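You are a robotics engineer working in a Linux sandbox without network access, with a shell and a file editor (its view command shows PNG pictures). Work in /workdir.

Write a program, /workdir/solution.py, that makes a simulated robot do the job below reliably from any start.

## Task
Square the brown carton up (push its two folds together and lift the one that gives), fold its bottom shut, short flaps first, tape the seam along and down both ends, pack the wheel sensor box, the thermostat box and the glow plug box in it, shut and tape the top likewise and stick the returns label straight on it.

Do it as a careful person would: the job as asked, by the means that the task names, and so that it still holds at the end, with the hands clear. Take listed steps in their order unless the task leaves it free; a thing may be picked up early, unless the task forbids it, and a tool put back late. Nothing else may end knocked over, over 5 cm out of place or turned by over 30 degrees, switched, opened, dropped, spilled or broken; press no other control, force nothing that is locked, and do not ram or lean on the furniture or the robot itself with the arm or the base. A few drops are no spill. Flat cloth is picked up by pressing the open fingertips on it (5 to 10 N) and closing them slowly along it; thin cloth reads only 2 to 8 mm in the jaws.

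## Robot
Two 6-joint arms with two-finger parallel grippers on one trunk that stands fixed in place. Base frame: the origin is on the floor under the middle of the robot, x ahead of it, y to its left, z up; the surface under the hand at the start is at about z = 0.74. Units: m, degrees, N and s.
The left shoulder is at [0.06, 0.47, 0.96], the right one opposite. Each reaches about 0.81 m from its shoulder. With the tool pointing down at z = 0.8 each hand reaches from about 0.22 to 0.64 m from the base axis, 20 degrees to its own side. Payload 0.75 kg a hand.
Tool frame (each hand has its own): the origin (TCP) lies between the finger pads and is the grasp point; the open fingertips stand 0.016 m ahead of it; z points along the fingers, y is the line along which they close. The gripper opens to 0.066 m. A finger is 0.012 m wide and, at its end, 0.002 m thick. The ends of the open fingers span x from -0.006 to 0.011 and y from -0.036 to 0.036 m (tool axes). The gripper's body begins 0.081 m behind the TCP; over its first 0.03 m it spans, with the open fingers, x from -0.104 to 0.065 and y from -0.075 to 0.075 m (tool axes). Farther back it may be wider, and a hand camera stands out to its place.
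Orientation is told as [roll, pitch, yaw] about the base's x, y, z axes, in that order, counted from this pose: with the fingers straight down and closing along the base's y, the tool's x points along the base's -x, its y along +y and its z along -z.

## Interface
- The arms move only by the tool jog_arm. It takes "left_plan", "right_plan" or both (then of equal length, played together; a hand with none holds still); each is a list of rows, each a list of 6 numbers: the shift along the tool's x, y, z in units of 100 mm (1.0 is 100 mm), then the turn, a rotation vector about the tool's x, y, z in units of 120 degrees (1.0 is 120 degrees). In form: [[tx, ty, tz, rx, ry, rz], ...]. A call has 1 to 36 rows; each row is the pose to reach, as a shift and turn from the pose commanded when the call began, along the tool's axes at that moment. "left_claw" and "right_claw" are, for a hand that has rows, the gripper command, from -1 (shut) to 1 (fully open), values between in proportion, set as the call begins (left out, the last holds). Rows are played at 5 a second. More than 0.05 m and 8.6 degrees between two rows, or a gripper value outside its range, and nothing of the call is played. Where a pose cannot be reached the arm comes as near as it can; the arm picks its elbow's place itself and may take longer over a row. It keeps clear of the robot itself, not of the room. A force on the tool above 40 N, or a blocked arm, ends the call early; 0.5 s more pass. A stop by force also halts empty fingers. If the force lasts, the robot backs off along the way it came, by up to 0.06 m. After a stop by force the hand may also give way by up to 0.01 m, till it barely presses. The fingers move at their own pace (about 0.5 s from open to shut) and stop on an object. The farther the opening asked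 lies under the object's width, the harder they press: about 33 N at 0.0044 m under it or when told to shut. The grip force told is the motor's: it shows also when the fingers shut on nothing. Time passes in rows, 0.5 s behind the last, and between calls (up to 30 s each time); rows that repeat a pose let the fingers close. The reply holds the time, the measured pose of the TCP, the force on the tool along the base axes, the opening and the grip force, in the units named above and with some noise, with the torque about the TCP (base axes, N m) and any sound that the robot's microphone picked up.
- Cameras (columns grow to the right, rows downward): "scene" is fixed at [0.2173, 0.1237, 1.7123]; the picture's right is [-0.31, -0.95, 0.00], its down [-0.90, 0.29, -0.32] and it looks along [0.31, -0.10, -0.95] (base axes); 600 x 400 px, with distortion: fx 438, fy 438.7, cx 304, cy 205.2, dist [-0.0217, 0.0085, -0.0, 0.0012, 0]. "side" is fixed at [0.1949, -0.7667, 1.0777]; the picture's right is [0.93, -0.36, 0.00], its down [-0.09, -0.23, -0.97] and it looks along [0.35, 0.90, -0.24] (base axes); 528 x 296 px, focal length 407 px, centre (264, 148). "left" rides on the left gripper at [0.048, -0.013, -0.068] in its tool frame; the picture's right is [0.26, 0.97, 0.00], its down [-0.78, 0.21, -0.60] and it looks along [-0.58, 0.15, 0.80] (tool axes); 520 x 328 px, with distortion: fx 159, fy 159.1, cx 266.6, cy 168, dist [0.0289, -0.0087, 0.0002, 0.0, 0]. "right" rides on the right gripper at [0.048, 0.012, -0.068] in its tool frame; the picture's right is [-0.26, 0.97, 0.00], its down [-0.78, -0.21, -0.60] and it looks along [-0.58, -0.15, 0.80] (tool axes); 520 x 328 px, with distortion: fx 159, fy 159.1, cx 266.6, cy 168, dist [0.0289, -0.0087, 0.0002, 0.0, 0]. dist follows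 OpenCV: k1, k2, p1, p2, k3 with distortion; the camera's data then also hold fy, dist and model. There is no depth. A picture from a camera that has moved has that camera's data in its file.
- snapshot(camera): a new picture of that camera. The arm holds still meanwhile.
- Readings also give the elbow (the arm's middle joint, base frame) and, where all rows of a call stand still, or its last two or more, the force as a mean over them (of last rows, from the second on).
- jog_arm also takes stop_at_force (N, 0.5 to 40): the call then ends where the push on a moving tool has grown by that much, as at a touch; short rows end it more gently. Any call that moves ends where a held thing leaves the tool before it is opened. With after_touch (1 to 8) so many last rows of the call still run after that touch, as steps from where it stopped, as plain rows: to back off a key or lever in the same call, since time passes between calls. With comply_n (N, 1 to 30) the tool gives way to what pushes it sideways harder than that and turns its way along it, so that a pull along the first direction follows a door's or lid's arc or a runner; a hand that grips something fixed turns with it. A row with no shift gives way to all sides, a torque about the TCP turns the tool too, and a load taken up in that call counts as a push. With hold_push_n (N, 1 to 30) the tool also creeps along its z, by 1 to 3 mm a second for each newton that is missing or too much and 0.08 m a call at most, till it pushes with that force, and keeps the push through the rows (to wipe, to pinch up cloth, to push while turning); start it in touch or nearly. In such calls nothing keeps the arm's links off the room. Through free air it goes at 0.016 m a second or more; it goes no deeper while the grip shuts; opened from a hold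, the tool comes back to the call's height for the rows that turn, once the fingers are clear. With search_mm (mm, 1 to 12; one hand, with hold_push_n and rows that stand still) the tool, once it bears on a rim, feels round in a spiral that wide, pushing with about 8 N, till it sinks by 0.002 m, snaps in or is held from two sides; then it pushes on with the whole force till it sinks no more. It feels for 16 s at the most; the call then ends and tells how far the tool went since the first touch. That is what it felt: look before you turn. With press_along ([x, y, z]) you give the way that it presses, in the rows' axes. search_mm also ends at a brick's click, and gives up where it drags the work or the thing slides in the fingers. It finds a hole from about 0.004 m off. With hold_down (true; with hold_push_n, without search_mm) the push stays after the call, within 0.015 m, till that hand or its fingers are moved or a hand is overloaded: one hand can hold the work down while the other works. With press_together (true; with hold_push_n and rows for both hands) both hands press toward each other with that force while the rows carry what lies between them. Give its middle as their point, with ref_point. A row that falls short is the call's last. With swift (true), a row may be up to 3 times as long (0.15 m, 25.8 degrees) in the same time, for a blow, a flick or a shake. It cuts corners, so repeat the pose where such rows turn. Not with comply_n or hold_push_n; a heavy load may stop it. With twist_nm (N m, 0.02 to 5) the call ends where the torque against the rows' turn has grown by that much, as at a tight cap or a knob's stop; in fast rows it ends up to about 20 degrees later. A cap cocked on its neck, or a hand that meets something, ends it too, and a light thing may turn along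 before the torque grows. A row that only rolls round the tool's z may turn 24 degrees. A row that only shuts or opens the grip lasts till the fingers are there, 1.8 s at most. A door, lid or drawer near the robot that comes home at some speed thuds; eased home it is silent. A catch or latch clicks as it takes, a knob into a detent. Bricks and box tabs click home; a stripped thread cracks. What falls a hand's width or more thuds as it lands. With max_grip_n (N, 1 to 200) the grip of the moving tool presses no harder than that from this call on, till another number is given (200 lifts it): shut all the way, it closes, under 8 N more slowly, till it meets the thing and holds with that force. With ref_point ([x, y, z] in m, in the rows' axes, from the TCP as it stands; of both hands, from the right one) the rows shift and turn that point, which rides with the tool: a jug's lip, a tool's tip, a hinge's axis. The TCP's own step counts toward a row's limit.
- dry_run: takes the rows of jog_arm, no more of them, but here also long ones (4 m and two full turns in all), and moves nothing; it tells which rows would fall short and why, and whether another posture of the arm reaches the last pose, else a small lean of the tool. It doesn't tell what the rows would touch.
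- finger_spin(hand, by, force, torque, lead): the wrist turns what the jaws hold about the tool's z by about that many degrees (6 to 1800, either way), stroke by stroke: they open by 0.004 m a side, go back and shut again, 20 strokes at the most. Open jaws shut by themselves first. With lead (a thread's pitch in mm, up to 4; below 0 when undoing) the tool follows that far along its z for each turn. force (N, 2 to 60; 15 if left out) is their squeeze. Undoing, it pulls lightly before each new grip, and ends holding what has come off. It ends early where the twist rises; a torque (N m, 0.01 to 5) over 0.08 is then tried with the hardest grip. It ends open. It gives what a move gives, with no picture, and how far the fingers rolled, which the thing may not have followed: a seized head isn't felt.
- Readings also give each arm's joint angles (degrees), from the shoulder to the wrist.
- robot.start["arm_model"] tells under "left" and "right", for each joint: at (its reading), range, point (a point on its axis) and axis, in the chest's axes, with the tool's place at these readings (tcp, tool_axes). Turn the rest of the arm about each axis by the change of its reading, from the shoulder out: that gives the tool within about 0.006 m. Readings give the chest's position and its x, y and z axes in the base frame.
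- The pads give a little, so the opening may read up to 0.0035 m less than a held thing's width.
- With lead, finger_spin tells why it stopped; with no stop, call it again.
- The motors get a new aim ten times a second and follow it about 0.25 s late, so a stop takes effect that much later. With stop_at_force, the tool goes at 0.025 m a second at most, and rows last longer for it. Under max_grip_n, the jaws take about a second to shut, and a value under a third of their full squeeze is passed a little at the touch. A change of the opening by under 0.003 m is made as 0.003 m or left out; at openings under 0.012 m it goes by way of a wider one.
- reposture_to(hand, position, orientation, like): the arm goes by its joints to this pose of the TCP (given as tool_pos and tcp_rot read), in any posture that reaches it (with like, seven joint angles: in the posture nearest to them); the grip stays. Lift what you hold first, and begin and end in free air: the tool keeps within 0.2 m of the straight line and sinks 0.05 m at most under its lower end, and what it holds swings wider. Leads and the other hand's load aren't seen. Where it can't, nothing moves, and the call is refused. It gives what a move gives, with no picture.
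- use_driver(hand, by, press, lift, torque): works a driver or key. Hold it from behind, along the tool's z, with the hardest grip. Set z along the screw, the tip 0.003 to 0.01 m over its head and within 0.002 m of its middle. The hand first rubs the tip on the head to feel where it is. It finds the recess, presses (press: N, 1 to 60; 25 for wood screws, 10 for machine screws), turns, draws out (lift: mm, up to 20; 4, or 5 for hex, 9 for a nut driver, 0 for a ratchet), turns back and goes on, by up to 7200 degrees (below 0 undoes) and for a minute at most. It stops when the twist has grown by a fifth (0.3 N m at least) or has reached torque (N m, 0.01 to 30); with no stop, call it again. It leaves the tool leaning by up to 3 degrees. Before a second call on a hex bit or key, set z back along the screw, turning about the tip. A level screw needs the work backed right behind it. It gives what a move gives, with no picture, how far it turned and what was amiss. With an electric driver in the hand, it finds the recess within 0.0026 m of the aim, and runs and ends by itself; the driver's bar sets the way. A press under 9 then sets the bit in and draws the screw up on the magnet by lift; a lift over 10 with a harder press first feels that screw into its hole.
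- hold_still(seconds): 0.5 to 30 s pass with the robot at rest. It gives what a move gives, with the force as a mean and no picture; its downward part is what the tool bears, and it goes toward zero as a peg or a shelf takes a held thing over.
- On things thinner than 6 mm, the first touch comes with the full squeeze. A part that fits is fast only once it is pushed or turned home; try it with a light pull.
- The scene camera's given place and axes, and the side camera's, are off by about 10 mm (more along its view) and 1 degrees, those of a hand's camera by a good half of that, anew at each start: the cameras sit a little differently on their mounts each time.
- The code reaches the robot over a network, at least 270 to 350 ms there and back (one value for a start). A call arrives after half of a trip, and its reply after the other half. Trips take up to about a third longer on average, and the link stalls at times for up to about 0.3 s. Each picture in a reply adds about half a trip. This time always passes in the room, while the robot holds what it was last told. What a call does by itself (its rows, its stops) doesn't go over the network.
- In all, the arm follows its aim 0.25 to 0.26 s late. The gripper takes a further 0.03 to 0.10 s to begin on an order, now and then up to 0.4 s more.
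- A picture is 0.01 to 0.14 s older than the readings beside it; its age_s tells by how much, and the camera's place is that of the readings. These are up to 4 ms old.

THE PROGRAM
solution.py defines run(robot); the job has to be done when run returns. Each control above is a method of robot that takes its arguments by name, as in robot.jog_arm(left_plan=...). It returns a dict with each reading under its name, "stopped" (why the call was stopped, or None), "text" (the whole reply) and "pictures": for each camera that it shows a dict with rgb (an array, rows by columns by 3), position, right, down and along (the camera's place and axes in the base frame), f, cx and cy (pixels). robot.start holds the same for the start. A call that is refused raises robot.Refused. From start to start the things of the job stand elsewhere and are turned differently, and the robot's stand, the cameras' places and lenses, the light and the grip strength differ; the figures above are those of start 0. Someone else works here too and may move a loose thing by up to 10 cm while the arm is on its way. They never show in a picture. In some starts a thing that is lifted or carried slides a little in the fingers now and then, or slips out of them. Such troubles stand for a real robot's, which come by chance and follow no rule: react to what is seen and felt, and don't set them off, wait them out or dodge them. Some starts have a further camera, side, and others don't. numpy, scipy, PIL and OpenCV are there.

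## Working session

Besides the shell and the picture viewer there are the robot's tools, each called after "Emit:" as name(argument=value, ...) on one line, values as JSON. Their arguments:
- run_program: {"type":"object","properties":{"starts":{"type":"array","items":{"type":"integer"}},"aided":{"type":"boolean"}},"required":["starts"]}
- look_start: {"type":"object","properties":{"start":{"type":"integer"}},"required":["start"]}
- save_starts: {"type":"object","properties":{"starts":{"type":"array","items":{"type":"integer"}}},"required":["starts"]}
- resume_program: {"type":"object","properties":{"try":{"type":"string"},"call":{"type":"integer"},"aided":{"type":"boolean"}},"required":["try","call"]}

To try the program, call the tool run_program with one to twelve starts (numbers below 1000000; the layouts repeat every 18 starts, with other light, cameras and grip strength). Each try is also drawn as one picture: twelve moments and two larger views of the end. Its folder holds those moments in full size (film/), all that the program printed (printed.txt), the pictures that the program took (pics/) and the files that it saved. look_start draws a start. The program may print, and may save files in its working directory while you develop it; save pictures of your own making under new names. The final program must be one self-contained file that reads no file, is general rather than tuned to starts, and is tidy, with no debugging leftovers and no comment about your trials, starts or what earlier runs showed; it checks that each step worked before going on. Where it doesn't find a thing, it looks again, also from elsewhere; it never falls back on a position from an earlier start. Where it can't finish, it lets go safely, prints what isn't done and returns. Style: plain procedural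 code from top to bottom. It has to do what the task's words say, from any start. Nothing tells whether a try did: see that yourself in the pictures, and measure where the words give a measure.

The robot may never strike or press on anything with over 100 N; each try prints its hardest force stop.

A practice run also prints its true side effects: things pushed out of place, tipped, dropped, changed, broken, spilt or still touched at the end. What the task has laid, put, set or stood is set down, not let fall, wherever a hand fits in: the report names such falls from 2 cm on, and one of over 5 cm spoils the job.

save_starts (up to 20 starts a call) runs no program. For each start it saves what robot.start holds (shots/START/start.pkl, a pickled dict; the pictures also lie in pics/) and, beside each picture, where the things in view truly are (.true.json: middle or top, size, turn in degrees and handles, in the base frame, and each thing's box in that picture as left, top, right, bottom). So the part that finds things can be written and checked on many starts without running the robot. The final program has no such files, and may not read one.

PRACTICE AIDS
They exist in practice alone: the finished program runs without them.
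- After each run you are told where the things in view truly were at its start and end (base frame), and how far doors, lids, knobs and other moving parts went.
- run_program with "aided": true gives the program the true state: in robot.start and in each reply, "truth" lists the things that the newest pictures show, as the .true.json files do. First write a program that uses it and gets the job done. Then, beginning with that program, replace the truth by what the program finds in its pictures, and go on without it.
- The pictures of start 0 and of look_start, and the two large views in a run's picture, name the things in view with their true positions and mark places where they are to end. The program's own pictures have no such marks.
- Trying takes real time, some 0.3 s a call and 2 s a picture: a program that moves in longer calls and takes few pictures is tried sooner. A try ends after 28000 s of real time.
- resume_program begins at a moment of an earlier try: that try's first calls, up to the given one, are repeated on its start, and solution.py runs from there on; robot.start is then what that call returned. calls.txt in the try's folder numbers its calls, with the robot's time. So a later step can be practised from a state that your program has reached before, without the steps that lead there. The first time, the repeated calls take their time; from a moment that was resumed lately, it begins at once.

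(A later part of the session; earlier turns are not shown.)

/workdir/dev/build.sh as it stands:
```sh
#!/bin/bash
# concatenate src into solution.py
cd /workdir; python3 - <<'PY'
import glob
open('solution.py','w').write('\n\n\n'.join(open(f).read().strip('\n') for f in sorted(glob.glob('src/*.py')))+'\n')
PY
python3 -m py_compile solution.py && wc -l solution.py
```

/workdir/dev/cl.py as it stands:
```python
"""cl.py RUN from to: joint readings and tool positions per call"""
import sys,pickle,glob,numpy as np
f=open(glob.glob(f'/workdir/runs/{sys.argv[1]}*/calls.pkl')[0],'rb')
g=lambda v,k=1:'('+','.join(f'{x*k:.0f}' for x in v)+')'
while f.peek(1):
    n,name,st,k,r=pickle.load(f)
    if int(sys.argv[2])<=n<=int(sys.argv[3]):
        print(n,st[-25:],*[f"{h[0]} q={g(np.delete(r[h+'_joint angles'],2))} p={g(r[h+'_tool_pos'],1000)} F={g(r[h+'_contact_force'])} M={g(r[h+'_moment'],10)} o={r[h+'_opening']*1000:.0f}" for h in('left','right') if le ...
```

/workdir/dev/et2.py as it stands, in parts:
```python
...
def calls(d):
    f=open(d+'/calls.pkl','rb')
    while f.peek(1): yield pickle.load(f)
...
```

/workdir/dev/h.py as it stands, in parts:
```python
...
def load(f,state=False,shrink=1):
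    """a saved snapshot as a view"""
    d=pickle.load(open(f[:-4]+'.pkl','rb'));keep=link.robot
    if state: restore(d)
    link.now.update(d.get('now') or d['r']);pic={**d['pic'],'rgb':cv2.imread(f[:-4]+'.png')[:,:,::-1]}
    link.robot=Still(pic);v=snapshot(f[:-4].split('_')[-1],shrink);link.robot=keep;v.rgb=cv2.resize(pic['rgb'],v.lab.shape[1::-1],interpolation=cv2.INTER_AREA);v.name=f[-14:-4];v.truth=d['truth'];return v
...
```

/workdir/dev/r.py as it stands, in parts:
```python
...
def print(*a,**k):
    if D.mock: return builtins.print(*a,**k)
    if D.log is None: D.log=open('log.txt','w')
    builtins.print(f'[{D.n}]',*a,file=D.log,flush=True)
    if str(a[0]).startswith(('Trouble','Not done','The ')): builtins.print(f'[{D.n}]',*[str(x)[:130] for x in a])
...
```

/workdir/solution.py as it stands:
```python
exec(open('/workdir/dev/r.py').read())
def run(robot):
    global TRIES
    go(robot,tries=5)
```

```bash
cd /workdir; cat > /tmp/zd.py <<'E'
import sys,pickle,glob,numpy as np
for d in sorted(sum([glob.glob(f'/workdir/runs/{r}_*') for r in sys.argv[1:]],[])):
    try: f=open(d+'/calls.pkl','rb')
    except: continue
    C=[]
    while f.peek(1): C.append(pickle.load(f))
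    out=[]
    for a,b in zip(C,C[1:]):
        if 'end_tape' in a[2] and 'end_tape' in b[2] and 'end_tape' not in C[C.index(a)-1][2]:
            out.append(f"{(a[4]['right_tool_pos'][2]-b[4]['right_tool_pos'][2])*1000:.0f}{'R' if 'rip' in b[4]['text'] else '-'}(g{a[4]['right_finger_force']:.0f})")
    print(d[-12:],*out,end=' | ')
E
python3 /tmp/zd.py 126 118 117 116
```

```text
116_start261 | 17_start1010 | 118_start285 31R(g21) 27-(g21) 23R(g21) | 118_start286 30R(g23) 24R(g23) | 118_start287 31R(g32) 28R(g32) | 118_start288 29R(g31) 23R(g30) | 118_start289 32R(g33) 24R(g33) | 118_start290 34-(g33) 23R(g33) | 118_start291 34R(g30) 24R(g30) | 118_start292 26R(g33) 29R(g33) | 118_start293 36-(g26) 36R(g27) 25R(g28) | 118_start294 29R(g21) 25R(g21) | 118_start295 33R(g34) 23R(g33) | 118_start296 32R(g33) 26R(g33) | 126_start303 26R(g25) 15R(g26) | 126_start308 21R(g26) 14R(g26) | 126_start311 28R(g26) 18R(g26) | 126_start312 9R(g33) 27R(g33) 14R(g33) | 126_start313 25R(g32) 13R(g32) | 126_start314 29R(g33) 20R(g33) | 126_start315 29R(g24) 20R(g24) | 126_start316 31R(g33) 21R(g33) | 126_start317 25R(g33) 14R(g33) | 126_start318 20R(g33) 11R(g33) | 126_start319 27R(g33) 16R(g33) | 126_start320 26R(g21) 20R(g24) | 
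```

```bash
cd /workdir; cat src/7_pack.py
```

```text
# ---------------------------------------------------------------- packing

FLOOR = BENCH + 2 * BOARD
# The boxes lie side by side along the seam: at the near wall, at the far wall, and the last between them.
SLOTS = dict(zip(BOXES, (-1, 1, 0)))


def box_opening(name):
    return min(BOXES[name][1][1] + 0.016, 0.066)


def picking_way(name):
    """The best way to come down on a box, and the room that it has."""
    state, height = things[name].state, BOXES[name][1][2] / 2 + (-0.004 if SLOTS[name] else 0.003)
    poses = [(state[:3] + Z * height, pointing(state[YAW] + turn, 70)) for turn in (0, 180)]
    ways = [[shifted(pose, Z * 0.055), pose] for pose in poses]
    return max([(way, room("left", way, box_opening(name), [name])) for way in ways], key=lambda pair: pair[1])


def clearances(name, shift):
    """The gaps between a box and the things around it, from the start of a shift to its end."""
    own = blocks(name)[0]
    spots = own.middle + (np.array(list(product(np.linspace(-1, 1, 7), (-1, 0, 1), (-1, 1)))) * own.half) @ own.axes.T
    return np.min([distance(spots + np.linspace(0 * X, shift, 9)[:, None], block) for block in blocks_around(name)], axis=(0, 2))


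def freeing_stroke(name):
    """The shortest drag that brings a box to where the hand has reach and room to take it."""
    state, middle = things[name].state, place(name)[0]
    for far, turn in product((0.03, 0.06, 0.09, 0.13, 0.18), range(0, 360, 30)):
        shift = spin(Z, state[YAW] + turn) @ X * far
        clear = clearances(name, shift)
        state[:3] = middle + shift
        good = clear.min() > min(clear[0] - 0.001, 0.005) and state[0] > min(middle[0], 0.37) and picking_way(name)[1] > 0.008
        state[:3] = middle
        if good:
            return middle + Z * (middle[2] - BENCH) - unit(shift) * 0.006, shift, 0
    raise Trouble(f"there is no way to get at the {name}")


def box_states(name):
    """How a box may rest: flat, or after trouble, as it may have slipped from the hand, also on a side or an end."""
    state = things[name].state
    turns = ((0, 0), (90, 0), (0, 90)) if job.failures else ((0, 0),)
    return [on_bench(name, [*state[:2], 0, *turn, state[YAW]]) for turn in turns]


def lies_flat(name):
    return not things[name].state[3:YAW].any()


def tip_flat(name):
    """Pinch a box that stands on a side or an end, slide it to where there is room, and lean it over till it lies down."""
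    def plan():
        (middle, axes), found = place(name), []
        for far, out, turn in product((0, 0.05, -0.05, 0.1, -0.1), (axes[:, 2], -axes[:, 2]), (90, -90)):
            along, edge = np.cross(Z, out), vec(*middle[:2], BENCH) + out * thickness / 2
            pinch = Z * (2 * (middle[2] - BENCH) - 0.006) - out * thickness / 2, pointing(heading(out) + turn, 75)
            arc = [compose((edge + along * far, spin(along, angle)), pinch) for angle in range(0, 51, 10)]
            way = [shifted(pinch, edge + Z * 0.05), shifted(pinch, edge), *arc, shifted(arc[-1], (out + Z) * 0.03)]
            clear = clearances(name, along * far + out * 0.05)[-1]
            found.append((min(2.5 * clear, room("left", way, thickness + 0.016, [name])), way))
        return {"left": max(found, key=lambda pair: pair[0])[1]}

    thickness = BOXES[name][1][2]
    begin_way("left", plan()["left"][:1], thickness + 0.016, [name])
    look(name, ["left"], box_states(name))
    if lies_flat(name):
        return
    way = approach(name, plan, thickness + 0.016)["left"]
    move({"left": way[:2]}, step=0.005)
    grip(["left"], 10, thickness - 0.006, thickness + 0.004)
    try:
        move({"left": way[2:-1]}, step=0.008)
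    finally:
        things[name].state[:2] = meant("left")[0][:2]
        move({"left": meant("left", way[-1][0] - way[-2][0])}, step=0.005, jaws=thickness + 0.016, free=True)


def take_box(name):
    """Take a box off the bench, after tipping it flat or dragging it free if need be."""
    for _ in range(7):
        way, space = picking_way(name)
        if not lies_flat(name):
            tip_flat(name)
        elif space < 0.001:
            drag(name, "left", 0.015, partial(freeing_stroke, name))
        else:
            begin_way("left", way, box_opening(name), [name])
        look(name, ["left"], box_states(name))
        way, space = picking_way(name)
        if lies_flat(name) and space > -0.001 and alike(way[0], meant("left")):
            move({"left": way}, step=0.005, jaws=box_opening(name), stop_at_force=22 + 3 * job.failures)
            grip(["left"], 14, BOXES[name][1][1] - 0.006, BOXES[name][1][1] + 0.004)
            hold("left", name, 1)
            things[name].state[1] = 0
            move({"left": shifted(way[0], Z * 0.02)}, free=True)
            return
    raise Trouble(f"the {name} cannot be taken")


def entering_way(hand, pose):
    """The way into the open carton, down to a pose."""
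    home = unit((shoulder(hand) - pose[0]) * [1, 1, 0])
    return [shifted(pose, Z * (BENCH + height - pose[0][2]) + home * back) for height, back in ((0.25, 0.05), (0.16, 0.01))] + [pose]


def in_carton(name):
    """The corners of a box, in the carton's level axes."""
    position, axes = compose(inverse(level_frame(things["carton"].state)), place(name))
    return position + (list(product((-0.5, 0.5), repeat=3)) * BOXES[name][1]) @ axes.T


def middle_gap():
    """From where to where, across the carton, the first two boxes leave room for the third."""
    near, far, _ = BOXES
    return vec(in_carton(near)[:, 0].max(), in_carton(far)[:, 0].min())


def look_inside(names):
    """Look straight down into the carton and find some boxes on its floor."""
    rest("right")
    ways = [[at_carton(vec(0, 0.05, 0.17), pointing(-90, 70, roll))] for roll in (160, -160, 145, -145)]
    begin_way("left", roomiest("left", ways, 0.066, ()), 0.066, ())
    views = look("carton", ["left"])[1:]
    middle, axes = level_frame(things["carton"].state)
    for name in names:
        x, y, _ = middle + axes[:, 0] * SLOTS[name] * 0.05
        guess = vec(x, y, FLOOR + BOXES[name][1][2] / 2, 0, 0, heading(axes[:, 1]))
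        if not locate(views, name, [guess], (0.05, 0.05, 30), 0.33):
            raise Trouble(f"the {name} is not seen in the carton")


def work_inside(hand, spots, dips, roll, lean):
    """Take the shut fingertips through some spots in the carton, leaning so that the hand stays in its middle."""
    def way_at(dip):
        poses = [at_carton(vec(x, y, z), spin(Y, np.clip(-550 * x, -lean, lean)) @ pointing(-90, dip + 200 * y, roll), 0.006)
                 for x, y, z in spots]
        return entering_way(hand, poses[0]) + poses[1:-1] + entering_way(hand, poses[-1])[::-1]

    rest("right" if hand == "left" else "left")
    way = roomiest(hand, map(way_at, dips), 0, ("carton", *BOXES))
    begin_way(hand, way, 0, ("carton", *BOXES))
    move({hand: way[:3]}, step=0.015, free=True)
    move({hand: way[2:-2]}, step=0.006, turn=4)
    move({hand: way[-2:]}, free=True)
    look_inside(job.placed)


def spread_boxes(width):
    """Push the two packed boxes to the long walls, each near both its ends."""
    look_inside(job.placed)
    for beyond in (0.001, 0.004, 0.008):
        if np.diff(middle_gap()) > width + 0.009:
            return
        spots = [(middle_gap().mean(), 0)]
        for name, along in zip(np.repeat(job.placed, 2), (-0.024, 0.016, 0.012, -0.02)):
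            x, y = SLOTS[name] * (WIDE / 2 - BOXES[name][1][1] + beyond), in_carton(name)[:, 1].mean() + along
            spots += [(x / 3, y), (x, y), (x / 3, y)]
        work_inside("left", [(x, y, -0.028) for x, y in spots + [(0, 0)]], (68, 64, 60), roll=0, lean=20)
    if np.diff(middle_gap()) < width + 0.004:
        raise Trouble("there is no room for the last box")


def centre_boxes():
    """Draw the boxes by their ends to the middle of the seam, clear of where the short flaps swing."""
    def overhang(name):
        corners = in_carton(name)
        swept = np.sqrt(FLAP**2 - (SHORT_HINGE - corners[:, 2].max())**2)
        return abs(corners[:, 1]).max() + swept - END - 0.002 * job.failures

    if job.failures:
        seek("carton")
        to_work()
        look_inside(BOXES)
    for beyond, name in product((0.001, 0.002, 0.004), BOXES):
        if overhang(name) > -0.003:
            x, y, z = in_carton(name).mean(axis=0).clip(-0.039, 0.039)
            end = np.sign(y) * (BOXES[name][1][0] / 2 + 0.016 - beyond)
            start = end + y + np.sign(y) * 0.007
            down = [(0, np.sign(y) * 0.045, 0.012), (x, start, 0.012), (x, start, z + 0.004)]
            work_inside("right", [*down, (x, end, z + 0.004), *down[::-1]], vec(92, 95, 98) + 4 * np.sign(y),
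                        roll=180 * (y < 0), lean=14)
    if max(map(overhang, BOXES)) > 0:
        raise Trouble("a box lies in the way of the short flaps")


def put_in(name):
    """Set the held box down in its slot. Near a wall it is tilted, and the hand dodges round the flap's edge."""
    state, size, side = things[name].state, BOXES[name][1], SLOTS[name]

    def plan():
        middle, axes = level_frame(things["carton"].state)
        spot = middle * [1, 1, 0] + axes @ vec(across + sin(17 * side) * (size[2] / 2 - 0.004), 0.006 if side < 0 else 0.001, 0)
        spot[2] = FLOOR + lift + (size[2] * cos(17 * side) + size[1] * abs(sin(17 * side))) / 2
        poses = [compose((spot, axes @ spin(Y, -17 * side) @ spin(Z, turn)), inverse(pose_of(state))) for turn in (90, -90)]
        *above, pose = entering_way("left", min(poses, key=lambda pose: pose[1][:, 2] @ axes[:, 1]))
        dodge = [shifted(pose, axes @ vec(-side * x, 0, z)) for x, z in ((0, 0.09), (0.014, 0.068), (0.014, 0.042))]
        return {"left": [*above, *dodge, pose]}

    across, lift, play = (0.028 * side, 0.002, 0.01) if side else (middle_gap().mean(), 0.01, 0.006)
    approach("carton", plan, None, BOXES)
    look_in_hand(name)
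    way = plan()["left"]
    move({"left": way[:-1]}, step=0.009, free=not side)
    move({"left": way[-1]}, step=0.009)
    if actual("left")[0][2] > way[-1][0][2] + 0.013:
        move({"left": way[1::-1]}, step=0.012, free=True)
        raise Trouble(f"the {name} does not get down to the carton's floor")
    unhold(name)
    set_jaws(["left"], size[1] + play)
    move({"left": way[1::-1]}, step=0.012, free=True)


def pack(name):
    if things[name].holder:
        put_back(name)
    seek("carton")
    to_work()
    rest("right")
    seek(name, box_states(name))
    if (abs(in_carton(name).mean(axis=0)[:2]) > (FLANK, END)).any():
        if not SLOTS[name]:
            spread_boxes(BOXES[name][1][1])
        take_box(name)
        put_in(name)
    look_inside([*job.placed, name])
    job.placed.append(name)


# ---------------------------------------------------------------- the label

def take_label():
    """Pinch the label where it sticks out of the feeder, and draw it off."""
    def plan():
        ways = []
        for azimuth in (90, 100, 70, 50):
            out = max(-0.03 * cos(azimuth), 0.016 * cos(azimuth)) + 0.002 * job.failures
            pose = vec(-0.049 - out, -0.032, 0), pointing(azimuth, 12, 90)
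            shifts = [vec(-0.004, -0.04, 0.004), vec(0, -0.012, 0), 0 * X, vec(-0.004, 0, 0.004), vec(0, 0, 0.04), vec(0.04, 0, 0.11)]
            ways.append([compose(place("label"), shifted(pose, shift)) for shift in shifts])
        return {"right": roomiest("right", ways, 0.03, ("label", "feeder"))}

    way = approach("label", plan, 0.03, ["feeder"])["right"]
    move({"right": way[:2]}, step=0.008, free=True)
    move({"right": way[2]}, step=0.005)
    grip(["right"], 200, -1, 0.004)
    hold("right", "label", 0)
    move({"right": way[3:]}, step=0.008, free=True)


def lay_label():
    """Lay the label on the nearer top flap, along the seam, and pin it there while the right fingers slide off it."""
    def lay(height, aside=0.0):
        pose = vec(-0.042 - aside, -min(height, 0.04)**2 / 0.22, LID + height), spin(Z, -89.3)
        return compose(compose(level_frame(things["carton"].state), pose), pinch)

    def plan():
        spots = [(0.07, 0.03, 0.06), (-0.04, -0.035, 0.03), (-0.04, -0.035, -0.012), (-0.04, -0.035, 0.012),
                 (-0.04, 0, 0.015), (-0.04, 0, -0.012), (-0.04, 0, 0.03)]
        ways = [[at_carton(Z * LID + spot, pointing(azimuth, 52), 0.006) for spot in spots] for azimuth in range(-135, -100, 10)]
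        return {"right": [lay(0.1), lay(0.011)], "left": roomiest("left", ways, 0)}

    pinch = inverse(pose_of(things["label"].state))
    set_jaws(["left"], 0)
    pinning = approach("carton", plan, None)["left"]
    move({"right": lay(0.06)}, free=True)
    move({"right": [lay(height) for height in (0.04, 0.03, 0.02, 0.011)]}, step=0.004)
    unhold("label")
    job.placed.append("label")
    move({"left": pinning[:-1]}, step=0.008)
    move({"right": lay(0.015)}, jaws=0.013, pause=3)
    move({"right": [lay(0.015, 0.04), lay(0.05, 0.08)]}, step=0.004, free=True)
    move({"left": pinning[-1]}, step=0.008, free=True)
    rest("right")


def label_on_lid():
    middle, axes = level_frame(things["carton"].state)
    return vec(*middle + axes @ vec(-0.042, 0, LID), 0, 0, heading(-axes[:, 1]))


def stick_label():
    """Bring the label to the carton and press it on all over."""
    def plan():
        spots = [(-0.05, 0.05), *product(np.linspace(-0.05, 0.05, 7), (0.012, -0.01, 0.012)), (0.05, 0.07)]
        return {"left": [at_carton(vec(-0.042, y, LID + height), pointing(-90, 55), 0.006) for y, height in spots]}

    label = things["label"]
    if not label.holder:
        clear_away()
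        seek("carton")
        seek("label", label.home and [vec(*label.home[0], 0, 0, heading(label.home[1][:, 0])), label_on_lid()])
        if label.state[2] < label_on_lid()[2] - 0.01:
            take_label()
    if label.holder:
        lay_label()
    label.state[:] = label_on_lid()
    move(approach("carton", plan, 0.03, ["label"]), step=0.008, free=True)
    set_jaws(["left"], 0.066)
    look("carton", ["left"])
    look("label", ["left"], [label_on_lid()])
    if abs(wrap(label.state[YAW] - label_on_lid()[YAW], 180)) > 5:
        print("The label is stuck on, but askew.")
```

```bash
cd /workdir; for s in "126_start313 399 408" "126_start318 452 461" "126_start318 174 183"; do python3 dev/cl.py $s | cut -c1-220; echo; done; grep -n "end_tape" runs/118_start290/log.txt | tail -8 | cut -c1-120
```

```text
399 tape:219>guide_roller:165 r q=(74,27,94,59,-45,-64) p=(341,79,1032) F=(-2,-11,-3) M=(1,2,2) o=22
402 tape:221>guide_roller:165 r q=(84,49,72,68,-54,-109) p=(273,166,946) F=(-1,-12,-1) M=(2,2,2) o=22
403 tape:188>guide_roller:165 r q=(84,47,79,61,-52,-103) p=(260,160,935) F=(1,13,-11) M=(4,1,-2) o=22
404 tape:191>guide_roller:165 r q=(84,48,82,56,-53,-107) p=(262,156,922) F=(-6,-5,1) M=(5,8,1) o=23
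405 tape:192>guide_roller:165 r q=(83,46,83,56,-53,-103) p=(267,150,927) F=(-2,13,-10) M=(8,3,-1) o=23
406 tape:199>guide_roller:165 r q=(81,42,88,54,-51,-93) p=(281,134,946) F=(-2,15,-10) M=(8,4,-2) o=23
407 tape:199>guide_roller:165 r q=(79,38,91,52,-50,-85) p=(294,120,959) F=(-1,14,-10) M=(8,4,-2) o=23
408 tape:199>guide_roller:165 r q=(77,35,94,49,-49,-76) p=(307,107,972) F=(-2,15,-8) M=(10,4,-3) o=23

452 tape:219>guide_roller:165 r q=(74,31,87,60,-46,-72) p=(351,100,1038) F=(-1,-10,-2) M=(1,2,2) o=22
455 tape:221>guide_roller:165 r q=(83,53,65,66,-52,-117) p=(285,187,951) F=(-1,-12,-1) M=(2,2,2) o=22
456 tape:188>guide_roller:165 r q=(83,51,72,59,-50,-110) p=(271,182,938) F=(2,13,-8) M=(3,2,-1) o=22
457 tape:191>guide_roller:165 r q=(83,52,74,54,-52,-113) p=(272,178,927) F=(-6,-4,0) M=(5,7,1) o=22
458 tape:192>guide_roller:165 r q=(82,50,76,54,-51,-108) p=(277,172,930) F=(-2,14,-10) M=(6,4,-3) o=22
459 tape:199>guide_roller:165 r q=(80,45,81,52,-50,-98) p=(289,155,949) F=(-3,15,-9) M=(8,5,-2) o=23
460 tape:199>guide_roller:165 r q=(78,42,85,50,-49,-89) p=(302,142,963) F=(-3,14,-10) M=(8,6,-3) o=23
461 tape:199>guide_roller:165 r q=(77,39,88,47,-49,-81) p=(313,128,973) F=(-2,15,-8) M=(9,6,-2) o=23

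174 tape:219>guide_roller:165 r q=(76,17,94,61,-40,-77) p=(310,77,1127) F=(-1,-9,-4) M=(1,1,2) o=22
177 tape:221>guide_roller:165 r q=(86,37,79,64,-50,-117) p=(238,164,1036) F=(0,-10,-2) M=(2,1,1) o=22
178 tape:188>guide_roller:165 r q=(86,35,85,57,-47,-110) p=(226,157,1023) F=(-0,12,-9) M=(3,1,-2) o=22
179 tape:191>guide_roller:165 r q=(86,36,89,50,-49,-112) p=(224,151,1003) F=(-3,4,-1) M=(3,5,2) o=22
180 tape:192>guide_roller:165 r q=(85,34,90,51,-48,-108) p=(230,146,1008) F=(-3,11,-9) M=(6,3,-1) o=22
181 tape:199>guide_roller:165 r q=(83,30,94,49,-47,-98) p=(245,130,1029) F=(-3,13,-9) M=(6,5,-2) o=22
182 tape:199>guide_roller:165 r q=(81,27,96,47,-45,-91) p=(259,117,1042) F=(-2,12,-7) M=(7,5,-2) o=22
183 tape:199>guide_roller:165 r q=(79,24,99,45,-44,-83) p=(270,104,1053) F=(-4,13,-7) M=(5,5,-1) o=22

175:[213]   . seal:271>draw_tape:218>end_tape:196>guide_roller:163 rF=(6,9,-4) o=22.3
397:[450]   . seal:271>draw_tape:218>end_tape:184>guide_roller:163 rF=(-2,-13,0) o=21.8
398:[451]   . seal:271>draw_tape:218>end_tape:187>guide_roller:163 rF=(-4,-7,1) o=23.6 heard: rip, rip
399:[452]   . seal:271>draw_tape:218>end_tape:188>guide_roller:163 rF=(-1,17,-9) o=23.6
400:[453]   . seal:271>draw_tape:218>end_tape:195>guide_roller:163 rF=(0,17,-10) o=23.6
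401:[454]   . seal:271>draw_tape:218>end_tape:195>guide_roller:163 rF=(-1,15,-10) o=23.6 heard: snap
402:[455]   . seal:271>draw_tape:218>end_tape:196>guide_roller:163 rF=(3,12,-7) o=23.0
403:[456]   . seal:271>draw_tape:218>end_tape:196>guide_roller:163 rF=(5,9,-7) o=22.3
```

```bash
cd /workdir; cat src/0_geometry.py src/3_sight.py src/4_find.py
```

```text
"""Square up, tape, pack, shut and label a returns carton with two arms."""
from collections import namedtuple
from contextlib import suppress
from functools import cache, partial
from itertools import groupby, product
from types import SimpleNamespace

import cv2
import numpy as np
from scipy.ndimage import maximum_filter
from scipy.spatial.transform import Rotation

# ---------------------------------------------------------------- geometry
# Lengths are in m and angles in degrees. A pose is a pair (position, rotation matrix).

X, Y, Z = np.eye(3)
SIDE = {"left": 1, "right": -1}
DOWN = np.diag([-1.0, 1.0, -1.0])
BENCH = 0.74
norm = np.linalg.norm


class Trouble(Exception):
    """A step did not go as planned."""


class Bump(Trouble):
    """A move met too much resistance."""


def vec(*parts):
    return np.array(parts, float)


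def unit(v):
    return v / norm(v, axis=-1, keepdims=True)


def sin(deg):
    return np.sin(np.radians(deg))


def cos(deg):
    return np.cos(np.radians(deg))


def heading(v):
    return np.degrees(np.arctan2(v[1], v[0]))


def wrap(deg, period=360):
    return (deg + period / 2) % period - period / 2


def spin(axis, deg=1.0):
    return Rotation.from_rotvec(np.multiply.outer(deg, axis), degrees=True).as_matrix()


def turn_between(a, b):
    """The rotation vector, in the axes of a, that turns a into b."""
    return Rotation.from_matrix(a.T @ b).as_rotvec(degrees=True)


def alike(a, b, leeway=1.0):
    return norm(a[0] - b[0]) < 0.014 * leeway and norm(turn_between(a[1], b[1])) < 10 * leeway


def blend(a, b, share):
    return a[0] + (b[0] - a[0]) * share, a[1] @ spin(turn_between(a[1], b[1]), share)


def compose(a, b):
    """Pose b, given in the axes of pose a, in the axes that a is given in."""
    return a[0] + a[1] @ b[0], a[1] @ b[1]


def inverse(a):
    return -a[0] @ a[1], a[1].T


def shifted(pose, shift):
    return pose[0] + shift, pose[1]


def pointing(azimuth, dip, roll=0):
    """Tool axes with the fingers along an azimuth, dipped below level, and the camera under them."""
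    return spin(Z, azimuth) @ spin(Y, dip - 90) @ DOWN @ spin(Z, roll)


def tip_at(point, axes, x=0.0, y=0.0):
    """The tool pose that puts the spot (x, y) of the fingertips' plane on a point."""
    return point - axes @ vec(x, y, 0.016), axes
# ---------------------------------------------------------------- seeing
# Things are found by laying the outlines of their blocks on the edges in the pictures.

# Lowest and highest hue, saturation and brightness, once a camera's colour cast is taken out.
COLOURS = {"brown": ((22, 0.28, 0.08), (48, 1, 2)), "orange": ((13, 0.64, 0.07), (40, 1, 2)),
           "red": ((-15, 0.2, 0.12), (11, 1, 2)), "teal": ((160, 0.3, 0.05), (205, 1, 2)),
           "purple": ((245, 0.25, 0.1), (290, 1, 2)), "white": ((-60, 0, 0.55), (300, 0.2, 2)),
           "slate": ((170, 0.05, 0), (260, 0.7, 0.45)),
           "dark": ((-60, 0, 0), (300, 1, 0.12)), "grey": ((-60, 0, 0), (300, 0.25, 0.55))}
BROWN = vec(1.25, 1, 0.66)
scene_fix = np.zeros(6)
tints = {camera: [BROWN] for camera in ("scene", *SIDE)}


def without_cast(view, rgb):
    """A picture with its colours scaled so that what the camera has seen of the bench has the usual brown."""
    spots = np.array(list(product(np.linspace(0.33, 0.62, 10), np.linspace(-0.5, 0.5, 33), [BENCH])))
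    colours = sample(rgb * (1 - arms_in(view))[..., None], project(view, spots))
    tints[view.camera] += [colour / colour[1] for colour in colours if colour[1] > 0.15]
    return rgb * np.float32(BROWN / np.median(tints[view.camera], axis=0))


def snapshot(camera, shrink=1):
    """A new picture with all that is needed to measure in it. Shrinking sharpens what is too near to be in focus."""
    picture = call("snapshot", camera=camera)["pictures"][camera]
    rgb = cv2.resize(np.float32(picture["rgb"]) / 255, None, fx=1 / shrink, fy=1 / shrink, interpolation=cv2.INTER_AREA)
    mount = vec(*picture["position"]), np.c_[picture["right"], picture["down"], picture["along"]]
    view = SimpleNamespace(
        camera=camera, mount=compose(inverse(read_pose(camera)), mount) if camera in SIDE else mount,
        focal=vec(picture["f"], picture.get("fy", picture["f"])) / shrink,
        centre=(vec(picture["cx"], picture["cy"]) + 0.5) / shrink - 0.5,
        lens=picture.get("dist", [0] * 4)[:4], joints={hand: read_joints(hand) for hand in SIDE}, shape=rgb.shape[:2])
    rgb = without_cast(view, cv2.GaussianBlur(rgb, (0, 0), 0.6))
    hsv = cv2.cvtColor(rgb, cv2.COLOR_RGB2HSV)
    hsv[..., 0] = (hsv[..., 0] + 60) % 360 - 60
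    view.lab = cv2.cvtColor(rgb.clip(0, 1), cv2.COLOR_RGB2LAB) * np.float32([1, 1.5, 1.5])
    view.shows = {name: np.float32(cv2.inRange(hsv, *limits) > 0) for name, limits in COLOURS.items()}
    for lettered in ("teal", "purple"):
        solid = cv2.morphologyEx(view.shows[lettered], cv2.MORPH_OPEN, np.ones((3, 3)))
        view.shows[lettered] = np.maximum(view.shows[lettered], cv2.morphologyEx(solid, cv2.MORPH_CLOSE, np.ones((13, 13))))
    arms = arms_in(view) * np.maximum(view.shows["dark"], view.shows["grey"])
    view.free = 1 - cv2.dilate(cv2.erode(arms, np.ones((3, 3))), np.ones((1 + 8 // shrink,) * 2), borderValue=1)
    return view


def eye(view):
    """The pose of the camera that took a view."""
    if view.camera not in SIDE:
        return compose(view.mount, (scene_fix[:3] / 1000, spin(scene_fix[3:])))
    fix = arm[view.camera].fix
    return compose(tool(view.camera, view.joints[view.camera] + fix[:6]),
                   (view.mount[0] + fix[6:9] / 1000, spin(fix[9:]) @ view.mount[1]))


def project(view, points):
    position, axes = eye(view)
    local = (points - position) @ axes
    x, y = np.moveaxis(local[..., :2] / np.maximum(local[..., 2:], 1e-3), -1, 0)
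    (k1, k2, p1, p2), r2 = view.lens, np.minimum(x * x + y * y, 4.5)
    gain = 1 + r2 * (k1 + r2 * k2) + 2 * np.clip(p1 * y + p2 * x, -0.1, 0.1)
    return np.stack([x * gain + p2 * r2, y * gain + p1 * r2], axis=-1) * view.focal + view.centre


def sample(image, pixels):
    """An image's values at a list or a table of pixels; 0 outside it."""
    values = np.zeros(pixels.shape[:-1] + image.shape[2:], np.float32)
    if len(pixels):
        values.flat = cv2.remap(image, np.float32(pixels).reshape(len(pixels), -1, 2), None, cv2.INTER_LINEAR)
    return values


def arms_in(view):
    """A mask of where the arms may show."""
    position, axes = eye(view)
    rows, columns = view.shape
    grid = (np.dstack(np.meshgrid(np.arange(2, columns, 4), np.arange(2, rows, 4))) - view.centre) / view.focal
    rays = unit(np.dstack([grid, np.ones(grid.shape[:2])])) @ axes.T
    mask = np.zeros(grid.shape[:2], np.float32)
    for hand, q in view.joints.items():
        middles, radii = balls(hand, (q + arm[hand].fix[:6])[None])
        away = middles[0] - position
        along = np.maximum(rays @ away.T, 0)
        spans = norm(away, axis=1)
        mask[(spans**2 - along**2 < np.minimum(radii + 0.015, spans * 0.7)**2 * (spans > radii)).any(axis=2)] = 1
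    return cv2.resize(mask, (columns, rows), interpolation=cv2.INTER_NEAREST)


@cache
def edge_spots(half, sides, spacing):
    """Spots along the edges of a block: place, direction and the two faces that meet there."""
    angles = np.arange(sides) * 360 / sides
    faces = spin(Z, angles) @ X / half
    corners = spin(Z, angles - 180 / sides) @ X * half / cos(180 / sides)
    spots = []
    for k in range(sides):
        up = Z * half[2]
        edges = [(corners[k - 1] + s * up, corners[k] + s * up, s * Z / half[2]) for s in (1, -1)]
        for a, b, face in edges + [(corners[k] - up, corners[k] + up, faces[k])]:
            count = round(norm(b - a) / spacing)
            spots += [(a + (b - a) * (i + 0.5) / count, unit(b - a), faces[k - 1], face) for i in range(count)]
    return np.array(spots)


def ray_enters(position, rays, block):
    """At what multiple of their length some rays enter a block; infinite where they miss it."""
    start, steps = (position - block.middle) @ block.axes, rays @ block.axes + 1e-12
    enter = ((-np.sign(steps) * block.half - start) / steps).max(axis=1)
    leave = ((np.sign(steps) * block.half - start) / steps).min(axis=1)
    return np.where((enter < leave) & (leave > 0), enter, np.inf)


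def outline(view, name):
    """The spots where the outline of a thing should show, with the way out of it in the picture."""
    position, parts, found = eye(view)[0], blocks(name, view.joints), []
    for index, block in enumerate(parts):
        spots = edge_spots(tuple(block.half), block.sides, 0.008 if norm(position - block.middle) > 0.1 else 0.002)
        facing = spots[:, 2:] @ ((position - block.middle) @ block.axes) > 1
        spots = spots[(facing[:, 0] != facing[:, 1]) & bool(block.colour)]
        found.append((np.full(len(spots), index), spots[:, 0] / block.half, *(spots.swapaxes(0, 1)[:2] @ block.axes.T)))
    part, local, out, along = map(np.concatenate, zip(*found))
    points = np.array([block.middle for block in parts])[part] + out
    rays = points - position
    aside = unit(np.cross(rays, along))
    aside *= np.sign((aside * out).sum(axis=1, keepdims=True)) * norm(rays, axis=1, keepdims=True) / view.focal[0]
    keep = rays @ eye(view)[1][:, 2] > 0.02
    for index, block in enumerate(parts):
        parallel = np.array([abs(other.axes[:, 2] @ block.axes[:, 2]) > 0.95 for other in parts])[part]
        behind = (ray_enters(position, rays + aside, block) - 1) * norm(rays, axis=1)
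        keep &= (part == index) | (behind > 0.05 * parallel * (name == "carton"))
    for block in blocks_around(name, view.joints):
        keep &= ray_enters(position, rays, block) > 0.995
    pixels = project(view, points)
    normals = unit((project(view, points + along * 1e-4) - pixels)[:, ::-1] * [1, -1] + 1e-12)
    normals *= np.sign((normals * (project(view, points + aside) - pixels)).sum(axis=1, keepdims=True))
    return SimpleNamespace(part=part[keep], local=local[keep], points=points[keep], pixels=pixels[keep],
                           normals=normals[keep], colours=np.array([block.colour for block in parts])[part[keep]])


def contrast(view, pixels, normals, colour):
    """How sharply a patch of a colour ends at some pixels, going along the normals."""
    across, along = (norm(sample(view.lab, pixels + step) - sample(view.lab, pixels - step), axis=-1)
                     for step in (normals * 0.7, normals[..., ::-1] * [0.7, -0.7]))
    inside, outside = (sample(view.shows[colour], pixels + normals * reach) for reach in (-1.5, 2))
    return np.maximum(across - along, 0) * inside * (1 - 0.9 * outside * (colour != "brown")) * sample(view.free, pixels)


def belief(strength):
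    return strength**2 / (strength**2 + 6)


def match(view, name, window):
    """The outline's spots that the arms leave free, each with the edge found within some pixels of it."""
    spots = outline(view, name)
    free = sample(view.free, spots.pixels) > 0.5
    spots = SimpleNamespace(**{key: values[free] for key, values in vars(spots).items()})
    offsets = np.arange(-window, window + 0.1, 0.25 if window < 5 else 1)
    pixels = spots.pixels[:, None] + spots.normals[:, None] * offsets[:, None]
    strength = np.zeros(pixels.shape[:2])
    for colour in set(spots.colours):
        own = spots.colours == colour
        strength[own] = contrast(view, pixels[own], spots.normals[own, None], colour)
    merit = belief(strength) * (strength >= maximum_filter(strength, (1, 7))) * np.exp(-(offsets / window)**2 / 2)
    spots.edges, spots.belief = pixels[np.arange(len(pixels)), merit.argmax(axis=1)], merit.max(axis=1)
    return spots


def agreement(views, name):
    """The share of a thing's outline that lies on edges. Card in deep shade counts for little, and so does a mere glimpse."""
    found, sought = 0, 6
    for view in views:
        spots = match(view, name, 2)
        weights = np.where((spots.colours == "brown") & (sample(view.lab, spots.pixels)[:, 0] < 12), 0.15, 1)
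        found, sought = found + weights @ spots.belief, sought + weights.sum()
    return found / sought


def fit(views, names, unknowns, windows):
    """Adjust unknowns, pairs of an array and how far off it may be, till the outlines lie on the edges."""
    slots = [(values, i, spreads[i]) for values, spreads in unknowns for i in np.flatnonzero(spreads)]
    gone = np.zeros(len(slots))

    def misses():
        parts = [Block(*map(np.array, zip(*blocks(name, views[0].joints)))) for name in names]
        found = []
        for view, matches in zip(views, marks):
            points = [block.middle[m.part] + np.einsum("nij,nj->ni", block.axes[m.part], m.local * block.half[m.part])
                      for block, m in zip(parts, matches)]
            found.append(project(view, np.concatenate(points)))
        return ((np.concatenate(found) - edges) * normals).sum(axis=1)

    for window in windows:
        marks = [[match(view, name, window) for name in names] for view in views]
        edges, normals, beliefs = map(np.concatenate, zip(*[(m.edges, m.normals, m.belief) for row in marks for m in row]))
        now, slopes, step = misses(), [], np.zeros(len(slots))
        for values, i, spread in slots:
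            values[i] += spread / 100
            slopes.append((misses() - now) * 100)
            values[i] -= spread / 100
        slopes = np.array(slopes)
        for _ in range(12):
            weighted = slopes * 0.3 * beliefs / (1 + ((now + step @ slopes) / (window / 3))**2) / (window / 2)**2
            step = -np.linalg.solve(weighted @ slopes.T + np.eye(len(slots)), weighted @ now + gone)
        gone += step
        for (values, i, spread), part in zip(slots, step):
            values[i] += spread * part


def search(view, name, reach):
    """The three states, within a reach in x, y and yaw, in which a thing's outline best suits a view."""
    state = things[name].state
    guess = state.copy()
    size = max(norm(block.middle) + norm(block.half) for block in things[name].shape(state))
    xs, ys, yaws = (np.linspace(-limit, limit, 1 + 2 * int(limit / step + 0.5))
                    for limit, step in zip(reach, (0.007, 0.007, min(0.5 / size, 10))))
    shifts = np.stack(np.meshgrid(xs, ys, 0, indexing="ij"), axis=-1)[:, :, 0]
    grid = np.dstack(np.meshgrid(np.arange(view.shape[1]), np.arange(view.shape[0])))

    @cache
    def edge_map(colour, sector):
        edges = belief(contrast(view, grid, vec(cos(sector * 20), sin(sector * 20)), colour)) + 0.3 * (1 - view.free)
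        return cv2.GaussianBlur(maximum_filter(cv2.blur(np.float32(edges), (2, 2)), 3), (0, 0), 1) - np.float32(0.3)

    scores = np.zeros((len(yaws), len(xs), len(ys)))
    for score, yaw in zip(scores, yaws):
        state[YAW] = guess[YAW] + yaw
        spots, first = outline(view, name), blocks(name)[0]
        likely = sample(cv2.blur(view.shows[first.colour], (15, 15)) + 1 - view.free, project(view, first.middle + shifts)) > 0.1
        chosen = slice(None, None, 1 + len(spots.points) // 120)
        for point, normal, colour in zip(spots.points[chosen], spots.normals[chosen], spots.colours[chosen]):
            values = sample(edge_map(colour, round(heading(normal) / 20) % 18), project(view, point + shifts[likely]))
            score[likely] += values / len(spots.points[chosen])
    state[:] = guess
    peaks = np.argsort(-scores * (scores >= maximum_filter(scores, 5)), axis=None)[:3]
    return [guess + np.r_[shifts[i, j], 0, 0, yaws[k], 0 * guess[6:]] for k, i, j in zip(*np.unravel_index(peaks, scores.shape))]
# ---------------------------------------------------------------- finding the things

SURE = 0.55
# Where and how each thing is first looked for: a state, and how far in x, y and yaw it may be from that.
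AREAS = {"carton": (on_bench("carton", [0.48, 0, 0, 0, 90, 0, 2] + [0] * 8), (0.2, 0.25, 45)),
         "gun": (on_bench("gun", [0.5, -0.45, 0, 180, 0, 90]), (0.3, 0.3, 70)),
         "label": (vec(0.45, -0.35, BENCH + 0.075, 0, 0, 0), (0.27, 0.27, 60)),
         "leaflet": (vec(0.75, 0, BENCH, 0, 0, 0), (0.22, 0.3, 35)),
         **{name: (on_bench(name, [0.5, 0.2, 0, 0, 0, 0]), (0.33, 0.5, 90)) for name in BOXES}}
# Viewpoints (x, y, z, azimuth, dip, roll) of the left hand; those of the right are their mirror images.
VIEWPOINTS = [(0.4, 0.4, 1.0, 0, 80, 0), (0.51, 0.31, 0.92, -120, 60, 0), (0.51, 0.16, 0.91, -120, 60, 0),
              (0.34, 0.04, 0.91, 0, 60, 0), (0.37, 0.03, 0.92, 0, 60, 90), (0.32, 0.06, 0.89, 0, 40, 180),
              (0.33, 0.14, 0.89, 30, 40, 180), (0.47, 0.34, 0.9, -90, 40, 180), (0.51, 0.27, 0.93, -120, 60, 180)]


def scan_flaps(views, flaps):
    """Give some flaps the angles at which their outlines suit the views best."""
    state, angles, scores = things["carton"].state, np.arange(-26, 112, 4), []
    expected = state[flaps]
    for angle in angles:
        state[flaps] = angle
        merit = sum(np.bincount(m.part, m.belief - 0.45, 12) for m in [match(view, "carton", 3) for view in views])
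        scores.append(merit[np.subtract(flaps, SHEAR + 1)] - abs(angle - expected) / 15)
    state[flaps] = angles[np.argmax(scores, axis=0)]


def polish(views, name):
    """Settle a thing's state on the edges near it, and tell how well it then agrees with the views."""
    state = things[name].state
    creases = 2 * (state[SHEAR:] < [180] + [80] * 8) * (state[SHEAR] > 10) if name == "carton" else []
    fit(views, [name], [(state, [0.01, 0.01, 0, 0, 0, 5, *creases])], (8, 5, 3, 2))
    return agreement(views, name)


def locate(views, name, guesses, reach, sure=SURE):
    """Give a thing the best state within reach of some guesses, if that is sure."""
    state, found = things[name].state, [(sure, things[name].state.copy())]
    for guess in guesses:
        state[:] = guess
        for start in [guess] + search(views[0], name, reach):
            state[:] = start
            found.append((polish(views, name), state.copy()))
    score, state[:] = max(found, key=lambda pair: pair[0])
    return score > sure


def usual_reach(name):
    return 0.11, 0.11, 90 if name in BOXES else 30


def look(name, hands=(), guesses=None):
    """Find a thing anew, near where it is expected, and give the views that it was found in."""
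    views = [snapshot(camera) for camera in ("scene", *hands)]
    guesses = guesses or [things[name].state.copy()]
    for view in sorted(views, key=lambda view: view.camera == "scene" and in_view(view, name) < 0.5):
        if locate([view] + [other for other in views if other is not view], name, guesses, usual_reach(name)):
            keep_track(views)
            return views
    raise Trouble(f"the {name} is not seen where it should be")


def keep_track(views):
    """Follow the things that wait on the bench, as they may have been moved."""
    for name in ("gun", "label", *BOXES):
        if not things[name].holder and name not in job.placed:
            showing = [view for view in views if in_view(view, name) > 0.7][:1]
            if showing and agreement(showing, name) < SURE:
                locate(showing, name, [things[name].state.copy()], usual_reach(name), 0.65)
            if name == "label":
                place_feeder()


def in_view(view, name):
    """The share of a thing's outline that is in a picture and not behind an arm."""
    free = sample(view.free, outline(view, name).pixels)
    return free.sum() / max(len(free), 1)


def view_from(hand, viewpoint):
    """A list of the hand's view from a viewpoint; empty where there is no room."""
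    x, y, z, azimuth, dip, roll = viewpoint
    way = [(vec(x, y * SIDE[hand], z), pointing(azimuth * SIDE[hand], dip, roll * SIDE[hand]))]
    if room(hand, way, 0.066, ()) < 0.01:
        return []
    begin_way(hand, way, 0.066, ())
    return [snapshot(hand)]


def hunt(name, guesses, reach):
    """Look for a thing with the arms out of the way, and then with the hands' cameras."""
    for hand in SIDE:
        rest(hand)
    found = locate([snapshot("scene")], name, guesses, reach)
    for hand in sorted(SIDE, key=lambda hand: -SIDE[hand] * guesses[0][1]):
        for viewpoint in (0.36, 0.4, 1.05, 0, 75, 0), (0.3, 0.28, 1.12, -50, 60, 0):
            if not found:
                views = view_from(hand, viewpoint)
                found = views and locate(views, name, guesses, reach)
        rest(hand)
    if not found:
        raise Trouble(f"the {name} is not found")


def seek(name, guesses=None):
    """Find a thing anew while both hands are free."""
    guesses = guesses or [things[name].state.copy()]
    try:
        look(name, guesses=guesses)
    except Trouble:
        middle, reach = AREAS[name]
        if name in BOXES:
            hunt(name, [np.r_[middle[:2], guess[2:]] for guess in guesses], reach)
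        else:
            hunt(name, guesses, (0.18, 0.18, 50))


def approach(name, plan, jaws, touching=()):
    """Bring hands to the ways that a plan gives for a thing, and follow the thing if it moved meanwhile."""
    for _ in range(4):
        before, was = plan(), place(name)
        for hand, way in before.items():
            begin_way(hand, way, jaws, (name, *touching))
        look(name, before)
        ways = plan()
        if all(alike(ways[hand][0], way[0]) for hand, way in before.items()):
            return ways
        if alike(was, place(name), 0.25):
            return before
    raise Trouble(f"the {name} does not stay in its place")


def survey():
    """Find all things, and find the errors of the cameras and joints from many views of them."""
    things.clear()
    for hand in SIDE:
        rest(hand)
    views = [snapshot("scene")]
    for name, (guess, reach) in AREAS.items():
        things[name] = thing(SHAPES[name], *guess)
        if not locate(views, name, [guess], reach):
            hunt(name, [guess], reach)
    for hand in SIDE:
        views += [view for viewpoint in VIEWPOINTS for view in view_from(hand, viewpoint)]
        rest(hand)
    errors = [(arm[hand].fix, [0.4, 0.4, 0.4, 3, 3, 3, 6, 6, 6, 0.5, 0.5, 0.5]) for hand in SIDE]
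    places = [(found.state, [0.03, 0.03, 0, 0, 0, 3]) for found in things.values()]
    fit(views, list(things), errors + places + [(scene_fix, [12, 12, 20, 1, 1, 1])], (30, 30, 20, 20, 12, 8, 4, 3, 2, 2))
    if min(agreement(views, name) for name in things) < SURE:
        raise Trouble("the cameras do not agree on where the things are")
    place_feeder()


def place_feeder():
    position, axes = place("label")
    things["feeder"] = thing(feeder_blocks, *position + axes @ vec(0.026, 0, -0.038), 0, 0, heading(axes[:, 0]))


def look_in_hand(name, cameras=()):
    """See how a held thing sits between the fingers, in which it may have slid."""
    state, before, found = things[name].state, things[name].state.copy(), []
    views = [snapshot(things[name].holder, 2), *map(snapshot, cameras)]
    for slide, tilt in product((0, -0.015, 0.015), (0, -10, 10)):
        set_pose(state, compose((X * slide, spin(Y, tilt)), pose_of(before)))
        fit(views, [name], [(state, [0.01, 0.002 if name in BOXES else 0.0005, 0.015, 0.5, 5, 0.5])], (16, 12, 8, 4, 3))
        found.append((agreement(views, name) - 6 * norm(state[:3] - before[:3]) * (name in BOXES), state.copy()))
    score, state[:] = max(found, key=lambda pair: pair[0])
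    if score < 0.25:
        state[:] = before
        raise Trouble(f"the {name} is not seen in the hand")
```

```bash
cd /workdir; dev/build.sh; cp solution.py dev/solution_127.py; grep -n "open(\|truth\|exec(" solution.py
```

```text
1969 solution.py
```

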